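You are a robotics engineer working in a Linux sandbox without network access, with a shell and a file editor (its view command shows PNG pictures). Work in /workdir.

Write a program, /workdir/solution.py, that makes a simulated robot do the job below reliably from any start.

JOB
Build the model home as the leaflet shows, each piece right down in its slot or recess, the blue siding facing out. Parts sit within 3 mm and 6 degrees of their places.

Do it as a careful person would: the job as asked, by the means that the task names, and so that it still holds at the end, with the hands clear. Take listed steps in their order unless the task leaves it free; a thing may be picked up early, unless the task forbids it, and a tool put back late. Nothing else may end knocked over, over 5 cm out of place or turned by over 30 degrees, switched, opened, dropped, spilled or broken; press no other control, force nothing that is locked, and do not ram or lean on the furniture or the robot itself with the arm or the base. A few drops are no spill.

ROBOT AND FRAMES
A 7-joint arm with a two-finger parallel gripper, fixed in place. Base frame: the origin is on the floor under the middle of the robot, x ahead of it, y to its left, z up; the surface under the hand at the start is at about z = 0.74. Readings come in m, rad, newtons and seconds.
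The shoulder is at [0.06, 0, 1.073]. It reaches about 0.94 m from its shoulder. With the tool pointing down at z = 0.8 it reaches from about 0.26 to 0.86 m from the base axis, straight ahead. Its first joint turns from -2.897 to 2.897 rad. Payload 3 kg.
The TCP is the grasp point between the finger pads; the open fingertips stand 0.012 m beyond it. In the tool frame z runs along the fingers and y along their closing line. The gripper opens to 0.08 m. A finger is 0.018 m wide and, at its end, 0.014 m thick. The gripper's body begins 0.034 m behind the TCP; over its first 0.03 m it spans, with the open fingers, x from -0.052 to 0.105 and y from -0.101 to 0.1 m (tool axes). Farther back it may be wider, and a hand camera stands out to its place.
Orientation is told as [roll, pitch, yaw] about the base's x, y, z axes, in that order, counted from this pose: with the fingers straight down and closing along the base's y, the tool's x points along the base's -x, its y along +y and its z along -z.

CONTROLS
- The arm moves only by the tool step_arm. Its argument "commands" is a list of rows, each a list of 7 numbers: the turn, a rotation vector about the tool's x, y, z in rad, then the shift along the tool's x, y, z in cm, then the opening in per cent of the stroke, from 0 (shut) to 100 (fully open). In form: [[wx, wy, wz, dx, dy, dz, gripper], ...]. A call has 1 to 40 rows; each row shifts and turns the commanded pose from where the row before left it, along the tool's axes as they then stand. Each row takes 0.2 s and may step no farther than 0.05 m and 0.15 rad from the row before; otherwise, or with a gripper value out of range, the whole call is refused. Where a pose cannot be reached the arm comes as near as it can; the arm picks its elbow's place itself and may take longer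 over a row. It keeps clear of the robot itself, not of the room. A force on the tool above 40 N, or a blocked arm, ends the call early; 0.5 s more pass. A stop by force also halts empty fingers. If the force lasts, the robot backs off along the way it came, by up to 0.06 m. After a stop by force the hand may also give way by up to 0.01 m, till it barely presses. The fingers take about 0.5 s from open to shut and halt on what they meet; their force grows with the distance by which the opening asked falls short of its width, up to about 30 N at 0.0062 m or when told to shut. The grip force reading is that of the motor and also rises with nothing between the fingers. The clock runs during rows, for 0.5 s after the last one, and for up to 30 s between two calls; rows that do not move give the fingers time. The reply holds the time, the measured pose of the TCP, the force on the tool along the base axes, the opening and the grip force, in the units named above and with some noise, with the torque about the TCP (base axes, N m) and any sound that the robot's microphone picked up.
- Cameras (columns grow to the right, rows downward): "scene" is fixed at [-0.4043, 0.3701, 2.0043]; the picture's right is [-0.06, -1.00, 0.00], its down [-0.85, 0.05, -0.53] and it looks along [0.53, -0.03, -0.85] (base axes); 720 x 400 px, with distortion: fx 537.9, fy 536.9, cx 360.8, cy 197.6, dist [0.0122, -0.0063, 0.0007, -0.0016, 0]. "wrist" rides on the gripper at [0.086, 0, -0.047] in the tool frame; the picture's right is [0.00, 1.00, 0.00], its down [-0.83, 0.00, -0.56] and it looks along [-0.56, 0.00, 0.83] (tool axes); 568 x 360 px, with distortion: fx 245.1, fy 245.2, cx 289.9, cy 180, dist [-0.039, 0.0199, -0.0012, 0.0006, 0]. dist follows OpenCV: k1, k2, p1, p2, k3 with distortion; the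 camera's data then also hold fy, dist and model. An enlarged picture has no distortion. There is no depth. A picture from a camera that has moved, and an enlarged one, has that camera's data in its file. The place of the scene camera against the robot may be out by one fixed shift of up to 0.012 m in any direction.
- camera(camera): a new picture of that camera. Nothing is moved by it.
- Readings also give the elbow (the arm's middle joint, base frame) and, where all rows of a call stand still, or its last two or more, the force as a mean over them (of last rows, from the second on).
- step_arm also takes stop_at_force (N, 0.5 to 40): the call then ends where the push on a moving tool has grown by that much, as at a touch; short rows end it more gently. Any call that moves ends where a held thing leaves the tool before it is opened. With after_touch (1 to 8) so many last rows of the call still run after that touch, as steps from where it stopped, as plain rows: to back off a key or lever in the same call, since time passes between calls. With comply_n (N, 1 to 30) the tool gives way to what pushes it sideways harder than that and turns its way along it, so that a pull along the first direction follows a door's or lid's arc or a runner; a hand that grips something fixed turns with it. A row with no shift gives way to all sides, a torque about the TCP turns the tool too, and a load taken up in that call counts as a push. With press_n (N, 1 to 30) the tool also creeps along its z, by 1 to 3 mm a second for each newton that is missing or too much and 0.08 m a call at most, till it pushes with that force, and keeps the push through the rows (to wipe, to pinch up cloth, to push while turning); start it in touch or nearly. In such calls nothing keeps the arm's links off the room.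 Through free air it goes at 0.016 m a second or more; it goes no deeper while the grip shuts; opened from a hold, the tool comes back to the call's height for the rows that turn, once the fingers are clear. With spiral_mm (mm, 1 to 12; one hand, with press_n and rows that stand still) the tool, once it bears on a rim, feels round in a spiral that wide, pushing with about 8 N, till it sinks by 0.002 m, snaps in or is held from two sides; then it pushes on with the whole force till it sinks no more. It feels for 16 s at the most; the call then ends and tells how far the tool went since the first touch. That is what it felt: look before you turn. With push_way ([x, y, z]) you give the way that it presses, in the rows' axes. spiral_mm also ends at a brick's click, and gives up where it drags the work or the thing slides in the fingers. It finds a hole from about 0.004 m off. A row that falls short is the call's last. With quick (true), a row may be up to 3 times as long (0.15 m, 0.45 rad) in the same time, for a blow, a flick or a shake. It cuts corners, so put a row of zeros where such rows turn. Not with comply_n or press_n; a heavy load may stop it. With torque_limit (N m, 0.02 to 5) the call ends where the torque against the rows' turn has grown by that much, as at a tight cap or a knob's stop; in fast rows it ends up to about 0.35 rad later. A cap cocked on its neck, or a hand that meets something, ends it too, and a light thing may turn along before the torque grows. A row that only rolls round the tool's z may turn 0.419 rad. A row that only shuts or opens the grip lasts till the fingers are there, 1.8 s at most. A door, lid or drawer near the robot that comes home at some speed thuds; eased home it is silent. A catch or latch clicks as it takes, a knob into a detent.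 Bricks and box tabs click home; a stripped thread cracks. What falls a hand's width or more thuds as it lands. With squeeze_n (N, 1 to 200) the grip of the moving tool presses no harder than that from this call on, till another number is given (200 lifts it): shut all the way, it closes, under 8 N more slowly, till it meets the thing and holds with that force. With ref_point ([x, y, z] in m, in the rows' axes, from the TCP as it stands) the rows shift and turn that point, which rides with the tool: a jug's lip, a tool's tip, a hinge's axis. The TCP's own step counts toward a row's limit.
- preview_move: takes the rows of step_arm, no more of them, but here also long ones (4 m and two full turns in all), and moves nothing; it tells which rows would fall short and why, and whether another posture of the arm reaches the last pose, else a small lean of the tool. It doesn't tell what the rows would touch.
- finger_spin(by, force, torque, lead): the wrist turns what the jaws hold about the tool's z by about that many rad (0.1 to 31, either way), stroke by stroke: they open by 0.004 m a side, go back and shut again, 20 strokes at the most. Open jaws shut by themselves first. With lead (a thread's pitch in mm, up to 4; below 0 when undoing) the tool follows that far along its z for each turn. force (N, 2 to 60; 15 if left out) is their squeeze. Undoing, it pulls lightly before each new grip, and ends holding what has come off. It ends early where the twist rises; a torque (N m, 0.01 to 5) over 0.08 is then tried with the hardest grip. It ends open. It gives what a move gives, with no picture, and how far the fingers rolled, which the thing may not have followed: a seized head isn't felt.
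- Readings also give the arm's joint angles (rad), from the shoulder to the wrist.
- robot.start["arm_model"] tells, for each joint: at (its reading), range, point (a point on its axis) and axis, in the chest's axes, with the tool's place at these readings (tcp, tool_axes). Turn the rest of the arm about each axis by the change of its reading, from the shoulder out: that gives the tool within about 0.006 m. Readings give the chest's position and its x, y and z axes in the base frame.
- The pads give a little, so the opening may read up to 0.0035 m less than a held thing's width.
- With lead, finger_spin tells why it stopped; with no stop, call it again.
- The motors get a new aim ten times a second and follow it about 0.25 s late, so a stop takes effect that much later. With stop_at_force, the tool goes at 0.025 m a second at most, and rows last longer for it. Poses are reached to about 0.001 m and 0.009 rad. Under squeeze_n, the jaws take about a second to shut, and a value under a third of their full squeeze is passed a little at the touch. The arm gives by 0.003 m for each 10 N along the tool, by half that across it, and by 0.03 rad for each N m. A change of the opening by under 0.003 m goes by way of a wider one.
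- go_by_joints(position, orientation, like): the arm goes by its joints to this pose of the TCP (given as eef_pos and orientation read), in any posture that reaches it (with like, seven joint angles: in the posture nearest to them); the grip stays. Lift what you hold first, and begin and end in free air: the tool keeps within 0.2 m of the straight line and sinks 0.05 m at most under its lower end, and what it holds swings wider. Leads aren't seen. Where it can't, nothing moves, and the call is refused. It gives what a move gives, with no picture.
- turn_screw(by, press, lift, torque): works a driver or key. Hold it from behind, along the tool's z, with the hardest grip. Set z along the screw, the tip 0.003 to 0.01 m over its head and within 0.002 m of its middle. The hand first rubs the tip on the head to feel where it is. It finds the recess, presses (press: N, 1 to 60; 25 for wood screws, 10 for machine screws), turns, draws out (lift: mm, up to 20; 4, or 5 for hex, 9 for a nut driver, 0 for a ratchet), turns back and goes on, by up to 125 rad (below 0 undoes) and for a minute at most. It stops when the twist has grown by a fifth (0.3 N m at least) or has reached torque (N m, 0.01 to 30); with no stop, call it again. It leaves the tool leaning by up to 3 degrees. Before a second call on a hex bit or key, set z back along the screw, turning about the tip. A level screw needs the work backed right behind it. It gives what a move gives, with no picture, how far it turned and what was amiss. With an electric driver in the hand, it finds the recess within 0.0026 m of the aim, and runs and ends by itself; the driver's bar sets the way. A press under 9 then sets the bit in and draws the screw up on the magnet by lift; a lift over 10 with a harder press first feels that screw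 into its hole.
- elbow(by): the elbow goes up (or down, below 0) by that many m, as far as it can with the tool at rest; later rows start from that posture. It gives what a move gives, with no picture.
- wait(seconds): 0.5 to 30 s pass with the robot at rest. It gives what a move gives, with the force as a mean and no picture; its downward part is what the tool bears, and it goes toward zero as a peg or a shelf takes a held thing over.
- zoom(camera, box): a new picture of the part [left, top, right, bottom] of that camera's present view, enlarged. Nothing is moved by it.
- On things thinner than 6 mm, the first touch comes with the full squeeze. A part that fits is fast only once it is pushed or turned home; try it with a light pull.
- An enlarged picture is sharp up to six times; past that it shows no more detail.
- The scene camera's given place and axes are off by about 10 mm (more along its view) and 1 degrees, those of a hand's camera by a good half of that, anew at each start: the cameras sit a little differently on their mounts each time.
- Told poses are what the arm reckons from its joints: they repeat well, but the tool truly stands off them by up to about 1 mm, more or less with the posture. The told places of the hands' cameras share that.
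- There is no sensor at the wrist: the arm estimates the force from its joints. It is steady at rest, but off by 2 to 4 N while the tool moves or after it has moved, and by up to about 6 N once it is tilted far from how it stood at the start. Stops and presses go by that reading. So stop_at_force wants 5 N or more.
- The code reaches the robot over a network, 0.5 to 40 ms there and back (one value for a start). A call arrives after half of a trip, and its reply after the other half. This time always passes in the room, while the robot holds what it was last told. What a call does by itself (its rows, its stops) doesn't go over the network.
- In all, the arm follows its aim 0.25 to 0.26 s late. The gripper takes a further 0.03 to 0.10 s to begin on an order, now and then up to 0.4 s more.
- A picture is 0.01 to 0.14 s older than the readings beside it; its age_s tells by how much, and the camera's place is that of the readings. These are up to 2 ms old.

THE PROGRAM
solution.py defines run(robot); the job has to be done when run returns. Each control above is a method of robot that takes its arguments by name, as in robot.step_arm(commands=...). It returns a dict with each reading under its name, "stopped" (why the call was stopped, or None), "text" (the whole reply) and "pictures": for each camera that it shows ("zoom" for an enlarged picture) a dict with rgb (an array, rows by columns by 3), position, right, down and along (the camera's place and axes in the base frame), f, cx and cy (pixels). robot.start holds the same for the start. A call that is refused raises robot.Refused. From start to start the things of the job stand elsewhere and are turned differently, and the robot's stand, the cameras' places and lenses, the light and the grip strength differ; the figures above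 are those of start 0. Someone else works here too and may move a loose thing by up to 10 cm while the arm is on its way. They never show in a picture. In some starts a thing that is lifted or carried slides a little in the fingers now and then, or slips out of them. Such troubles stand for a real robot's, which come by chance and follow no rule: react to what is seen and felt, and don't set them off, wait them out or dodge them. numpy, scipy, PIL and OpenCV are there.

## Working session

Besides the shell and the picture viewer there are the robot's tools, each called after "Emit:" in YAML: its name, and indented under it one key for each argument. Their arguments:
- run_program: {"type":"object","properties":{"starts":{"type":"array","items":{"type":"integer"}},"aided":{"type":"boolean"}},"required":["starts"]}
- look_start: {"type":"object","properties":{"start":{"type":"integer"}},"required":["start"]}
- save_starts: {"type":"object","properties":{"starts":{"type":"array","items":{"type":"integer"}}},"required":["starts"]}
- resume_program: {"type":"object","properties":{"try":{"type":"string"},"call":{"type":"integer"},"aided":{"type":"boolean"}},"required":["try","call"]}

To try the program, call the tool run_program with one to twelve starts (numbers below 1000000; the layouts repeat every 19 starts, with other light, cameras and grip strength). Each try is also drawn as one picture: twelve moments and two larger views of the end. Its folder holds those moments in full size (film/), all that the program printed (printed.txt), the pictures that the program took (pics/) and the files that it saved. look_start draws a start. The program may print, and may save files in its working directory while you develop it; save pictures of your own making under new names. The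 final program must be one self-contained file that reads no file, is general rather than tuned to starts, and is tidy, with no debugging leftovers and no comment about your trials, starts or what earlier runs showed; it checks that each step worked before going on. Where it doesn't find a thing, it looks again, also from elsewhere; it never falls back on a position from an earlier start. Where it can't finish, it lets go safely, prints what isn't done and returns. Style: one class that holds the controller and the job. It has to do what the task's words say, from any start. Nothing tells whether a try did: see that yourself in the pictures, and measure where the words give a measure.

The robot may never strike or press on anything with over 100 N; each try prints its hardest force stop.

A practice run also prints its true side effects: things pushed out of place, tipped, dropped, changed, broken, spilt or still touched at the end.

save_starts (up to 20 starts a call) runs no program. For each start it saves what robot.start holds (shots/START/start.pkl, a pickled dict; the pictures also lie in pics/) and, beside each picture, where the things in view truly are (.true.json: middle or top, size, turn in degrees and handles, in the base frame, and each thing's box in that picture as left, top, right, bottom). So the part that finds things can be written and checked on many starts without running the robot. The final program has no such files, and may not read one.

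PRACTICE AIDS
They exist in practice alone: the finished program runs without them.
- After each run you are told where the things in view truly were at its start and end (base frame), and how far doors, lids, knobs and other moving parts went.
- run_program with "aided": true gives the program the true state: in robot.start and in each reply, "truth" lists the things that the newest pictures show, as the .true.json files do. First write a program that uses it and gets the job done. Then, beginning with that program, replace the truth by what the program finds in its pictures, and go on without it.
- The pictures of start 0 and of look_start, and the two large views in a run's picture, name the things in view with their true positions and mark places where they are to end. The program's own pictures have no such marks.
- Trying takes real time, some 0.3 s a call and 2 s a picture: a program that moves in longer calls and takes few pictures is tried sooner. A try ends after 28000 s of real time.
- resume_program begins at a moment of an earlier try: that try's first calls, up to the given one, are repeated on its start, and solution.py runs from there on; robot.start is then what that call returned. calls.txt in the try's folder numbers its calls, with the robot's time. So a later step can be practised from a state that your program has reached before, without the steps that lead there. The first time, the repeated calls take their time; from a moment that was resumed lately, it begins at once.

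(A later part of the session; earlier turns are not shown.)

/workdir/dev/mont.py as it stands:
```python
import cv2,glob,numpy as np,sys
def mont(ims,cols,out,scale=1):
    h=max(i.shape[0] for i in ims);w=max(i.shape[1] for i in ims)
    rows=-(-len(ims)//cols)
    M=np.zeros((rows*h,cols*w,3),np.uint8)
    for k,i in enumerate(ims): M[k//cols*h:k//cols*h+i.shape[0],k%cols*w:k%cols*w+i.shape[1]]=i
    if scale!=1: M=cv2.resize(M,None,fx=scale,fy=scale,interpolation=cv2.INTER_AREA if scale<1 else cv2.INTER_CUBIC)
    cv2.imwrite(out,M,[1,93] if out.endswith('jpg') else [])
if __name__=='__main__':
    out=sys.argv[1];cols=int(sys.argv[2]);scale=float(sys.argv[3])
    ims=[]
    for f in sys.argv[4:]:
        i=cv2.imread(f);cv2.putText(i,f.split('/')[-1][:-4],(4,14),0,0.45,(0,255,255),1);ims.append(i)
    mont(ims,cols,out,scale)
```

View /workdir/dev/a.jpg

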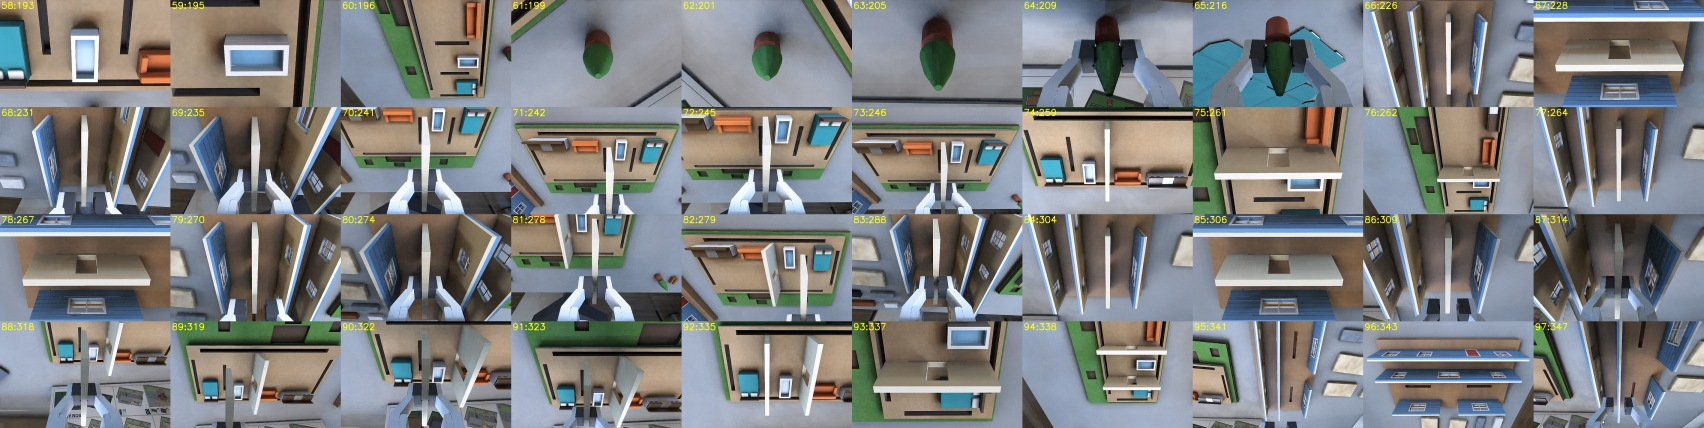

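View /workdir/dev/b.jpg

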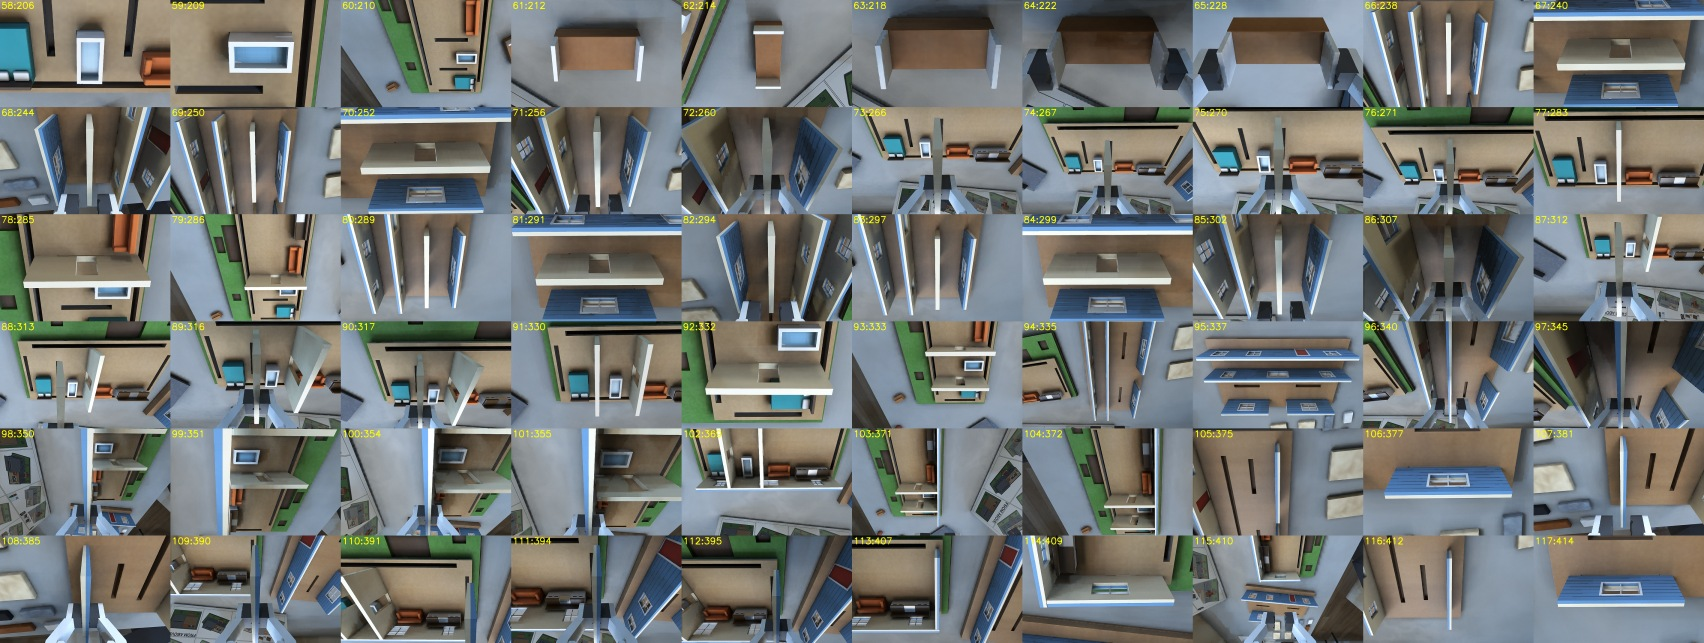

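```bash
cd /workdir; cmp solution.py dev/final_026.py && echo same; ls; ls runs 2>/dev/null | tail -20; cat dev/core.py; cat dev/pics.py; cat /tmp/t7.py
```

```text
same
dev
pics
runs
shots
solution.py
start0
025_start178
025_start179
025_start180
025_start181
025_start182
025_start183
025_start184
025_start185
026_start186
026_start187
026_start188
026_start189
026_start190
026_start191
026_start192
026_start193
026_start194
026_start195
026_start196
026_start197
import glob,os,pickle,sys
for f in sorted(glob.glob('/workdir/dev/src/[0-8]*.py')): exec(compile(open(f).read(),f,'exec'))
sys.path.insert(0,'/workdir/dev')
from mont import mont
from truth import log_truth
np.set_printoptions(suppress=True,linewidth=200,precision=2)
def eefpose(r):
    P=np.eye(4);P[:3,:3]=Rotation.from_euler('xyz',r['orientation']).as_matrix()@np.diag([-1.,1,-1]);P[:3,3]=1000*np.array(r['eef_pos']);return P
def oldview(l,white=np.zeros(3,np.float32)):
    c=l['pic'];P=np.eye(4);P[:3,:3]=Rotation.from_matrix(np.array([c['right'],c['down'],c['along']]).T).as_matrix();P[:3,3]=1000*c['position']
    tool=eefpose(l['r'])
    return Record(rgb=c['rgb'],image=np.log(np.float32(c['rgb'])+25),focal=c['f'],centre=np.array([c['cx'],c['cy']]),told=P,camera=P,tool=tool,screens=[(fingers(round(1000*l['r']['width']),3),tool)],maps={},white=white,tag=l['tag'])
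def overlay(v,items,screens=[],k=1):
    im=cv2.resize(v.rgb[:,:,::-1],None,fx=k,fy=k,interpolation=cv2.INTER_CUBIC)
    for b,p in items:
        e=visible_edges(b,p,v,screens)
        for q,w in zip(e.pixels,e.weights): cv2.circle(im,tuple(int(x) for x in ((q+.5)*k-.5)*16),14,(255,0,255) if w==1 else (0,255,255),-1,cv2.LINE_AA,4)
    return im
def tpose(t,z=TABLE): return at(1000*t['centre'][0],1000*t['centre'][1],z,np.radians(t['yaw']))
def table_white(views):
    t=np.concatenate([log_colours(v.rgb[::6,::6]).reshape(-1,3) for v in views])
    t=t[(t[:,2]>4.7)&(abs(t[:,0]+.08)<.17)&(abs(t[:,1]-.06)<.14)]
    return np.float32(np.median(t,0))
def load(s):
    L=pickle.load(open(f'/workdir/runs/009_start{s}/log.pkl','rb'));T=log_truth(L)
    V=[oldview(l) for l in L if 'pic' in l];w=table_white([v for v in V if v.tag=='survey'])
    for v in V: v.white=w
    return V,T
STARTS=[19,20,22,24,25,27,28,32,33,34,35,37]
def loadrun(d):
    d=glob.glob(f'/workdir/runs/{d}*')[0];L=pickle.load(open(d+'/log.pkl','rb'));V=[]
    for v in L['views']:
        v=Record(**v);v.rgb=np.ascontiguousarray(cv2.imdecode(v.png,1)[...,::-1]);v.maps={};v.image=np.log(np.float32(v.rgb)+25)
        v.screens=[(fingers(round(v.width),3),v.tool),(PALM_ALONE,v.tool)];V.append(v)
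    return L,V
def screens_of(e,V,own=False):
    s=[(PLOT,e['plot'])]*(e['kind']!='plot')+[(RACK,e['rack'])]*(e['rack'] is not None)+[(SHAPES[n],p) for n,p,me in e['things'] if p is not None and not me]
    if e['held'] and e['kind']=='plot': s.append((SHAPES[e['held']],V[e['views'][0]].tool@e['grip']))
    return s
def shownotes(d,pick,out='/workdir/dev/a.jpg',cols=4,k=.8):
    L,V=loadrun(d);ims=[]
    for e in L['log']:
        if e['views'] and pick(e):
            for i in e['views']:
                im=overlay(V[i],[(SHAPES.get(e['name'],PLOT),e['pose'])],screens_of(e,V));cv2.putText(im,f"#{V[i].n} {e['kind']} {e['name']}",(4,16),0,.55,(0,255,255),2);ims.append(im)
    if out: mont(ims,cols,out,k)
    return ims
def rebuild(d,n,cls=None):
    """A Builder in the state of the last log entry up to call n."""
    L=pickle.load(open(glob.glob(f'/workdir/runs/{d}*')[0]+'/log.pkl','rb'))
    st=pickle.load(open(glob.glob(f'/workdir/runs/{d}*')[0]+'/start.pkl','rb')) if os.path.exists(glob.glob(f'/workdir/runs/{d}*')[0]+'/start.pkl') else pickle.load(open(f"/workdir/shots/{int(d.split('start')[1])%19}/start.pkl",'rb'))
    B=(cls or Builder)(Record(start=st));e=[e for e in L['log'] if e['n']<=n][-1]
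    B.mount,B.told_mount,B.bias,B.white=L['mount'],L['told_mount'],L['bias'],L['white'];B.table_top,B.table_room=L['charts']
    B.leaflet=L['leaflet'] and (Record(**L['leaflet'][0]),L['leaflet'][1]);B.plot,B.rack=e['plot'],e['rack'];B.tool,B.aim,B.grip=e['tool'],e['aim'],e['grip']
    for p,q in zip(B.pieces,e['poses']):
        p.pose=q;p.placed=p.step in e['placed']
        p.racked=p.slot is not None and not p.placed and q is not None and apart(p.body.middle,q,B.rack@p.slot)<8
    if e['held']: B.held=B.pieces[e['step']] if e['step'] is not None else None
    B.house=assembled(PLOT,[(o.body,o.home) for o in B.pieces if o.placed],5);B.joints=posture(B.arm,B.tool)
    return B,e,L
def plan_map(B,extra=[]):
    im=np.where(B.table_top,200,90).astype(np.uint8);im[B.table_room>0]=235
    im=cv2.cvtColor(cv2.resize(im,None,fx=2.5,fy=2.5,interpolation=cv2.INTER_NEAREST),cv2.COLOR_GRAY2BGR)
    px=lambda p:np.int32((p[...,1::-1]+CHART_REACH)/2)
    for b,p in B.obstacles()+extra:
        for s in b.solids: cv2.polylines(im,[cv2.convexHull(px(apply(p,np.concatenate(s.faces[:2]))))],True,(0,0,200),1)
    cv2.circle(im,tuple(int(v) for v in px(SHOULDER)),5,(255,0,0),-1);cv2.circle(im,tuple(int(v) for v in px(SHOULDER)),400,(255,0,0),1)
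    return im[::-1,::-1][:600,100:800].copy()
Builder.note=lambda s,*a:None
import json
def rawviews(d,pick=None):
    """Views from the saved pictures of a try without hooks."""
    d=glob.glob(f'/workdir/runs/{d}*')[0];V=[]
    fs=sorted(glob.glob(d+'/pics/*_zoom.png'),key=lambda f:int(os.path.basename(f).split('_')[0]))
    for i,f in enumerate(fs):
        if pick is not None and i not in pick: V.append(None);continue
        c=json.load(open(f[:-3]+'json'));rgb=np.ascontiguousarray(cv2.imread(f)[...,::-1]);P=Builder.told_pose(c)
        V.append(Record(rgb=rgb,image=np.log(np.float32(rgb)+25),focal=c['f'],maps={},centre=np.array([c['cx'],c['cy']]),told=P,camera=P,screens=[],white=np.float32([-0.06,0.06,5.28])))
    return V
import sys,glob,cv2,os
sys.path.insert(0,'/workdir/dev')
from mont import mont
d=glob.glob(f'/workdir/runs/{sys.argv[1]}*')[0]
fs=sorted(glob.glob(d+'/pics/*_zoom.png'),key=lambda f:int(os.path.basename(f).split('_')[0]))
a,b=int(sys.argv[2]),int(sys.argv[3]) or None
ims=[]
for i,f in list(enumerate(fs))[a:b]:
    im=cv2.imread(f);cv2.putText(im,f'{i}:'+os.path.basename(f)[:-9],(4,28),0,1,(0,255,255),2);ims.append(im)
print(len(fs));mont(ims,10,sys.argv[4] if len(sys.argv)>4 else '/workdir/dev/a.jpg',.3)
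exec(open('/workdir/dev/core.py').read())
cases={'022_start163':((473,358,-44),[('tree',(668,427),(267,268),269),('tree',(668,427),(270,271),272),('tree',(668,427),(273,274),275),('tree',(668,427),(279,280),281)]),
       '022_start172':((407,480,-43),[('tree',None,(174,175),176),('tree',None,(177,178),179),('tree',None,(183,184),185),('tree',None,(189,190),191)])}
for d,((x,y,a),cs) in cases.items():
    V=rawviews(d,set(range(17))|{i for c in cs for i in (*c[2],c[3])})
    w=np.float32(np.median(table_tones(V[:10]),0))
    for v in V:
        if v: v.white=w
    guess=at(x,y,740,np.radians(a));close=V[12:17]+clearest(PLOT,guess,V[:10],2)
    mount,plot,used=calibrate(close,guess);print(d,'mount',mount[:3,3],1e3*turn_of(mount),'plot',plot[:3,3],used)
    for v in V:
        if v: v.camera=v.told@mount
    print(' residual per view',[ (fit(PLOT,plot,[v],[],(3,3,.01,1e-4,1e-4,.01))-plot)[:2,3].round(1) for v in close])
    for name,xy,ex,pk in cs:
        b=SHAPES[name];v=V[ex[0]];ray=v.camera[:3,:3]@np.r_[(np.array([284,180])-v.centre)/v.focal,1];p=v.camera[:3,3]+ray*(769-v.camera[2,3])/ray[2]
        vs=[V[i] for i in ex];pose=climb(b,at(*p[:2],740),vs,[],3,.7);pose=fit(b,pose,vs,[],ON_TABLE,reaches=(1.5,1.2,.9,.9))
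        free=fit(b,climb(b,pose,vs,[],2.8,.7,3,pose[:3,:3].T),vs,[],ANYHOW,reaches=(1.5,1.2,.9,.9))
        each=[fit(b,climb(b,standing(pose),[v],[],3,.7),[v],[],(4,4,.01,1e-4,1e-4,.1),reaches=(1.5,1.2,.9,.9)) for v in vs+[V[pk]]]
        q=confirm(b,standing(pose),V[pk],[])[1]
        print(name,pose[:3,3],'like %.2f'%likeness(b,pose,vs,[]),'free',free[:3,3],'%.3f %.2f'%(free[2,2],likeness(b,free,vs,[])),'each',[e[:2,3].round(1) for e in each],['%.2f'%support(b,e,[v],[],.9) for e,v in zip(each,vs+[V[pk]])],'pick',q[:2,3],'%.2f'%support(b,q,[V[pk]],[],.9))
```

```bash
cd /workdir; ls runs/026_start186; ls runs/026_start186/film; cat runs/026_start186/printed.txt; for s in 186 187 189 190 191 192 193 194 195 196 197; do echo $s $(ls runs/026_start$s/pics/*_zoom.png | wc -l) $(wc -l < runs/026_start$s/calls.txt); done; head -30 runs/026_start186/calls.txt | cut -c1-200; sed -n 1,200p dev/src/20_kit.py
```

```text
calls.txt
film
film.png
pics
printed.txt
solution.py
00_0s.png
01_40s.png
02_84s.png
03_123s.png
04_175s.png
05_228s.png
06_314s.png
07_394s.png
08_543s.png
09_745s.png
10_827s.png
11_976s.png
bed: the arm was stopped on its way (the held thing left the tool; the commanded pose is now the measured one)
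The model home is built.
186 199 635
187 192 612
189 182 564
190 221 711
191 202 647
192 225 747
193 276 834
194 192 603
195 198 620
196 182 559
197 252 792
1 0.9 s step_arm
2 2.3 s step_arm
3 3.9 s go_by_joints
4 5.4 s go_by_joints
5 5.4 s zoom
6 5.5 s zoom
7 7.2 s go_by_joints
8 7.2 s zoom
9 7.2 s zoom
10 8.8 s go_by_joints
11 8.8 s zoom
12 8.8 s zoom
13 10.4 s go_by_joints
14 10.4 s zoom
15 10.4 s zoom
16 12.0 s go_by_joints
17 12.0 s zoom
18 12.0 s zoom
19 20.4 s go_by_joints
20 21.9 s go_by_joints
21 23.4 s go_by_joints
22 23.4 s zoom
23 24.5 s go_by_joints
24 24.5 s zoom
25 26.4 s go_by_joints
26 28.1 s go_by_joints
27 28.1 s zoom
28 31.1 s go_by_joints
29 31.2 s zoom
30 32.6 s go_by_joints
# ---------------------------------------------------------------- the kit and the hand

# Log red / green, log blue / green and log brightness, all against the table, then their spreads.
COLOURS = dict(
    white=(0.055, -0.05, 0.22, 0.045, 0.045, 0.17), grey=(0.01, 0.01, -0.06, 0.05, 0.05, 0.3),
    cream=(0.1, -0.13, 0.0, 0.06, 0.08, 0.5), water=(-0.21, 0.1, -0.05, 0.08, 0.07, 0.35),
    slate=(-0.04, 0.08, -0.35, 0.035, 0.035, 0.22), blue=(-0.18, 0.13, -0.3, 0.09, 0.07, 0.45),
    teal=(-0.72, 0.05, -0.4, 0.16, 0.07, 0.45), green=(-0.38, -0.53, -0.6, 0.13, 0.11, 0.45),
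    orange=(0.57, -0.49, -0.45, 0.11, 0.1, 0.45), wood=(0.3, -0.31, -0.4, 0.065, 0.075, 0.45),
    floor=(0.17, -0.23, -0.05, 0.045, 0.055, 0.25), beech=(0.2, -0.2, -0.47, 0.07, 0.08, 0.3),
    brown=(0.17, -0.15, -0.8, 0.08, 0.11, 0.45), clay=(0.46, -0.16, -0.9, 0.13, 0.08, 0.35),
    worktop=(0.13, -0.12, -0.55, 0.08, 0.1, 0.45), dark=(0.14, -0.13, -1.3, 0.12, 0.13, 0.55))

FLOOR, LAWN, RACK_TOP, RACK_FLOOR = 28.0, 16.0, 17.0, 7.0
TAB, WALL_HEIGHT = 10.0, 66.0
QUARTER = np.pi / 2


def wall(length, tab, outside, tab_colour=None):
    """A wall on its tab; the face toward -y has the given colour."""
    halves = ((-3, 0, outside), (0, 3, 'cream')) if outside != 'cream' else ((-3, 3, 'cream'),)
    return shape([box(-length / 2, length / 2, y0, y1, TAB, WALL_HEIGHT, colour) for y0, y1, colour in halves]
                 + [box(-tab / 2, tab / 2, -3, 3, 0, TAB, tab_colour)], 5 if length > 200 else 4)


WALLS = {'partition': (107, 60, 'cream'), 'end wall': (107, 80, 'blue'),
         'window wall': (280, 220, 'blue'), 'door wall': (280, 240, 'blue')}

# Out of a slot, a wall shows no line between its tab and its cream face.
LOOSE_WALLS = {name: wall(*sizes, 'cream') for name, sizes in WALLS.items()}

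SHAPES = {
    'sofa': shape([box(-23, 23, -10, 10, 0, 13.6, 'orange'), box(-23, 23, 4.1, 10, 13.6, 23.7, 'orange'),
                   box(-23, -18.3, -10, 4.1, 13.6, 18.8, 'orange'),
                   box(18.3, 23, -10, 4.1, 13.6, 18.8, 'orange')], 2.5),
    'kitchen counter': shape([box(-33, 33, -8.2, 8.2, 0, 21.2, 'white'), box(-33, 33, -8.2, 8.2, 21.2, 24.1, 'worktop'),
                              box(-33, 33, 5.7, 8.2, 24.1, 32, 'worktop'),
                              box(-9.2, 9.2, -8.2, 3.6, 24.1, 24.3, 'white')], 3),
    'bed': shape([box(-16, 16, -23, 23, 0, 16.3, 'teal'), box(-16, 16, 20, 23, 16.3, 26.3, 'brown'),
                  box(2.5, 13.5, 11.2, 18.8, 16.3, 19.2, 'white'),
                  box(-13.5, -2.5, 11.2, 18.8, 16.3, 19.2, 'white')], 2.5),
    'bathtub': shape([box(-10, -6.9, -19, 19, 0, 19.4, 'white'), box(6.9, 10, -19, 19, 0, 19.4, 'white'),
                      box(-6.9, 6.9, -19, -15.9, 0, 19.4, 'white'), box(-6.9, 6.9, 15.9, 19, 0, 19.4, 'white'),
                      box(-6.9, 6.9, -15.9, 15.9, 0, 10, 'white'),
                      box(-6.9, 6.9, -15.9, 15.9, 10, 11, 'water')], 2.2),
    'porch': shape([box(-32, 32, -14, 14, 0, 18.3, 'wood'), box(29, 32, -14, 14, 18.3, 36.1, 'white'),
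                    box(-32, -29, -14, 14, 18.3, 36.1, 'white')], 3),
    'steps': shape([box(-14, 14, -8, 8, 0, 10.8, 'wood'), box(-14, 14, 0, 8, 10.8, 15.9, 'wood')], 2),
    'tree': shape([cone(10, 0, 10, 20, 'clay'), cone(3.5, 20, 10.7, 29.7, 'green'),
                   cone(10.7, 29.7, 8.1, 43.6, 'green'), cone(8.1, 43.6, 2, 58.2, 'green')], 2.5),
    'roof': shape([loft(*[[(x, -68, 6), (x, 68, 6), (x, 68, 9), (x, 0, 34), (x, -68, 9)] for x in (-69, 69)], 'slate'),
                   box(-50, 50, -6, 6, 31, 45, 'slate'), box(-58, 58, -53, 53, 0, 6)], 5),
    **{name: wall(*sizes) for name, sizes in WALLS.items()},
}

PLOT = shape(
    [box(-158.2, 158.2, -95.4, 95.4, 0, LAWN, 'green'), box(-145, 145, -40, 90, LAWN, FLOOR, 'floor')]
    + [patch(*mouth, FLOOR, 'dark') for mouth in (
        (0, 82, 220.4, 6.3), (0, -32, 240.4, 6.3), (-137, 25, 6.3, 80.4), (137, 25, 6.3, 80.4),
        (13, 25, 6.3, 60.4), (75, 25, 6.3, 60.4))]
    + [patch(*mouth, FLOOR, 'grey') for mouth in (
        (-90, 66, 67, 17), (-22, 61, 47, 21), (44, 53, 21, 39), (106, 51, 33, 47))]
    + [patch(*mouth, LAWN, 'brown') for mouth in (
        (-45, -56.5, 65, 29), (-45, -82, 29, 17), (-125, -72, 21, 21), (75, -72, 21, 21))], 5)

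RACK = shape([box(-145, 145, -85, 85, 0, RACK_TOP, 'beech')], 8)
IN_RACK = [(name, at(x, y, RACK_FLOOR)) for name, x, y in (
    ('door wall', 0, -63), ('window wall', 0, -21), ('partition', -75.3, 21), ('partition', 75.3, 21),
    ('end wall', -75.3, 63), ('end wall', 75.3, 63))]

# The leaflet's order: each piece with its place on the plot, and where a wall comes down clear of its neighbours.
BUILD = [
    ('sofa', at(-22, 61, FLOOR - 4), (0, 0)), ('kitchen counter', at(-90, 66, FLOOR - 4), (0, 0)),
    ('bed', at(106, 51, FLOOR - 4), (0, 0)), ('bathtub', at(44, 53, FLOOR - 4), (0, 0)),
    ('partition', at(13, 25, FLOOR - 10, QUARTER), (6, 0)), ('partition', at(75, 25, FLOOR - 10, QUARTER), (-6, 0)),
    ('window wall', at(0, 82, FLOOR - 10, np.pi), (0, 6)),
    ('end wall', at(-137, 25, FLOOR - 10, -QUARTER), (-6, -4)), ('end wall', at(137, 25, FLOOR - 10, QUARTER), (6, -4)),
    ('door wall', at(0, -32, FLOOR - 10), (0, -6)),
    ('roof', at(75, 25, FLOOR + 50), (0, 0)),
    ('porch', at(-45, -56.5, LAWN - 6), (0, 0)), ('steps', at(-45, -82, LAWN - 6), (0, 0)),
    ('tree', at(-125, -72, LAWN - 6), (0, 0)), ('tree', at(75, -72, LAWN - 6), (0, 0))]

# How many like turns about the vertical a piece has, and how deep it goes into its place.
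LIKE_TURNS = {'bathtub': 2, 'porch': 2, 'roof': 2, 'partition': 2, 'tree': 12}
DEPTHS = {'sofa': 4, 'kitchen counter': 4, 'bed': 4, 'bathtub': 4, 'partition': 10, 'window wall': 10,
          'end wall': 10, 'door wall': 10, 'roof': 6, 'porch': 6, 'steps': 6, 'tree': 6}

# Ways to hold a piece: the hand's yaw on it, the width there, the fingertips' height, shifts along the pads.
WALL_HOLDS = [(0, 6, 46, (0, -12, 12, -16, 16))]
HOLDS = {
    'sofa': [(0, 20, 7, (0,)), (QUARTER, 46, 7, (0,))],
    'kitchen counter': [(0, 16.4, 10, (0,)), (QUARTER, 66, 10, (0,))],
    'bed': [(QUARTER, 32, 7, (0,)), (0, 46, 7, (0,))],
    'bathtub': [(QUARTER, 20, 7, (0,)), (0, 38, 7, (0,))],
    'partition': WALL_HOLDS, 'window wall': WALL_HOLDS, 'end wall': WALL_HOLDS, 'door wall': WALL_HOLDS,
    'roof': [(0, 12, 35, (0, -15, 15, -30, 30, -42, 42))],
    'porch': [(QUARTER, 64, tip, (0, -4)) for tip in (12, 20)] + [(0, 28, 6, (0,))],
    'steps': [(QUARTER, 28, 7.5, (0, -2, -4)), (0, 16, 3.5, (0,))],
    'tree': [(QUARTER + turn, 21.4, tip, (0,)) for turn in (0, -0.4, 0.4) for tip in (16, 23)]}

SIDED = set(WALLS) - {'partition'}
SMALL = set(SHAPES) - set(WALLS) - {'roof'}

TABLE_TOP = (shape([box(-2000, 2000, -2000, 2000, -200, 0)], 2000), at(z=TABLE))
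LEAFLET_WIDTH, LEAFLET_HEIGHT, LEAFLET_LEAN = 420, 265, 0.57

# In the tool frame: the palm, the motor box, the camera and the stalk that carries it.
PALM = shape([loft(oblong(-19, 19, -101, 101, -34), oblong(-32, 32, -101, 101, -100), None),
              box(-53, -19, -17, 17, -85, -37), box(68, 106, -17, 17, -75, -34), box(19, 68, -17, 17, -85, -50),
              cone(46, -100, 46, -150)], 5)
PALM_ALONE = shape(PALM.solids[:2], 50)


def is_fixture(thing):
    return thing[0] is PLOT or thing[0] is RACK


def assembled(base, parts, step):
    """One shape of a base and the (shape, pose) pairs that stand on it."""
    return shape(base.solids + [solid for body, pose in parts for solid in moved(body.solids, pose)], step)


@functools.lru_cache(maxsize=None)
def fingers(opening, margin=0):
    """Both fingers at an opening in whole mm, grown by a margin on all sides but the inner one."""
    solids = []
    for side in (-1, 1):
        tip, root = (oblong(-half - margin, half + margin, side * opening / 2, side * (opening / 2 + thick + margin), z)
                     for half, thick, z in ((9, 14, 12 + margin), (11, 27, -34)))
        solids.append(loft(tip, root, None))
    return shape(solids, 3)


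def hold_at(pose, width, spare, cost, give=0.0):
    """A tool pose on a piece, with the piece's width there, which may give by so much, and how much it is shunned."""
    return Record(pose=pose, width=width, opening=min(width + spare, 80), cost=cost, give=give)


@functools.lru_cache(maxsize=None)
def holds(name):
    """The holds by which a piece can be put in its place."""
    result = []
    tilts = (0, 0.17, -0.17, 0.35, -0.35, 0.5, -0.5, 0.65, -0.65, 0.78, -0.78)
    for (yaw, width, tip, shifts), side, tilt in itertools.product(HOLDS[name], (0, np.pi), tilts):
        for shift in shifts:
            height = tip + 5 * np.cos(tilt) + 9 * abs(np.sin(tilt))
            pose = at(yaw=yaw) @ hand_pose((shift, 0, height), side, tilt) @ at(z=-7)
            if clearance(apply(pose, PALM.hull), [(SHAPES[name], np.eye(4))], 4) >= 4:
                result.append(hold_at(pose, width, 10, 9 * abs(tilt) + 0.08 * abs(shift) + 0.03 * width))
    return result


def lying_holds(body, pose, tilts=(0, 0.25, -0.25, 0.5, -0.5)):
    """Holds on a small piece that has fallen over, across each of its level axes."""
    result, middle, ground = [], apply(pose, body.middle), apply(pose, body.corners)[:, 2].min()
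    for axis, side, tilt, back in itertools.product(range(3), (QUARTER, -QUARTER), tilts, (6, 10, 14, 18)):
        tool = hand_pose(middle, np.arctan2(pose[1, axis], pose[0, axis]) + side, tilt) @ at(z=-back)
        width, tips = (body.high - body.low)[axis], apply(tool, fingers(0).corners)[:, 2].min()
        free = tips > ground + 1.5 and clearance(apply(tool, PALM.hull), [(body, pose)], 4) >= 4
        if free and abs(pose[2, axis]) < 0.5:
            cost = 9 * abs(tilt) + 0.4 * back + 5 * (axis == 2) + 15 * abs(pose[2, axis])
            result.append(hold_at(inverse(pose) @ tool, width, 22, cost))
    return result


def edge_holds(name):
    """Holds on a wall that lies flat: by its top edge and its tab, the fingertips nearly down to its underside."""
    result, tilts = [], (-0.2, -0.35, -0.5, 0.2, 0.35, 0.5)
    for flat, side, tilt, shift in itertools.product(resting_poses(name)[1:], (0, np.pi), tilts, (-22, 0, 22)):
        tool = hand_pose((0, 0, 0), side, tilt)
        tips = apply(tool, fingers(0).corners)
        lowest = tips[tips[:, 2].argmin()]
        pose = inverse(flat) @ at(shift - lowest[0], 0, 1.2 - lowest[2]) @ tool
        result.append(hold_at(pose, WALL_HEIGHT, 14, 6 * abs(tilt)))
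    return result


def askew(hold, body, turn):
    """A hold turned about the piece's middle. It takes the piece by two edges, or turns it as the fingers shut."""
    pose = swivelled(hold.pose, body.middle, turn)
    x, y, z = apply(inverse(pose), body.hull).T
    width = np.ptp(y[(abs(x) < 11) & (z < 13)])
    return hold_at(pose, width, np.ptp(y) + 10 - width, hold.cost + 20 * np.linalg.norm(turn), width - hold.width)


@functools.lru_cache(maxsize=None)
def resting_poses(name):
    """How a piece can rest about the origin: upright first, then on each side that it may fall on."""
    body, result = SHAPES[name], [np.eye(4)]
    facets = ConvexHull(body.corners).equations
    for way in ((0, 1, 0), (0, -1, 0), (1, 0, 0), (-1, 0, 0), (0, 0, 1))[:5 * (name in SMALL) + 2 * (name in WALLS)]:
        normal = facets[np.argmax(facets[:, :3] @ way / -(facets @ (*body.middle, 1))), :3]
        turn = unit(np.cross(UP, normal) + (1e-6, 0, 0)) * np.arccos(np.clip(-normal[2], -1, 1))
        result.append(lowered(body, twist(turn=turn) @ at(*-body.middle)))
    return result


def on_end(name, length):
    """The ways to stand a wall on one of its ends in a slot of some length."""
    centred, spots = at(z=-(TAB + WALL_HEIGHT) / 2), (-70, 0, 70) if length > 200 else (0,)
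```

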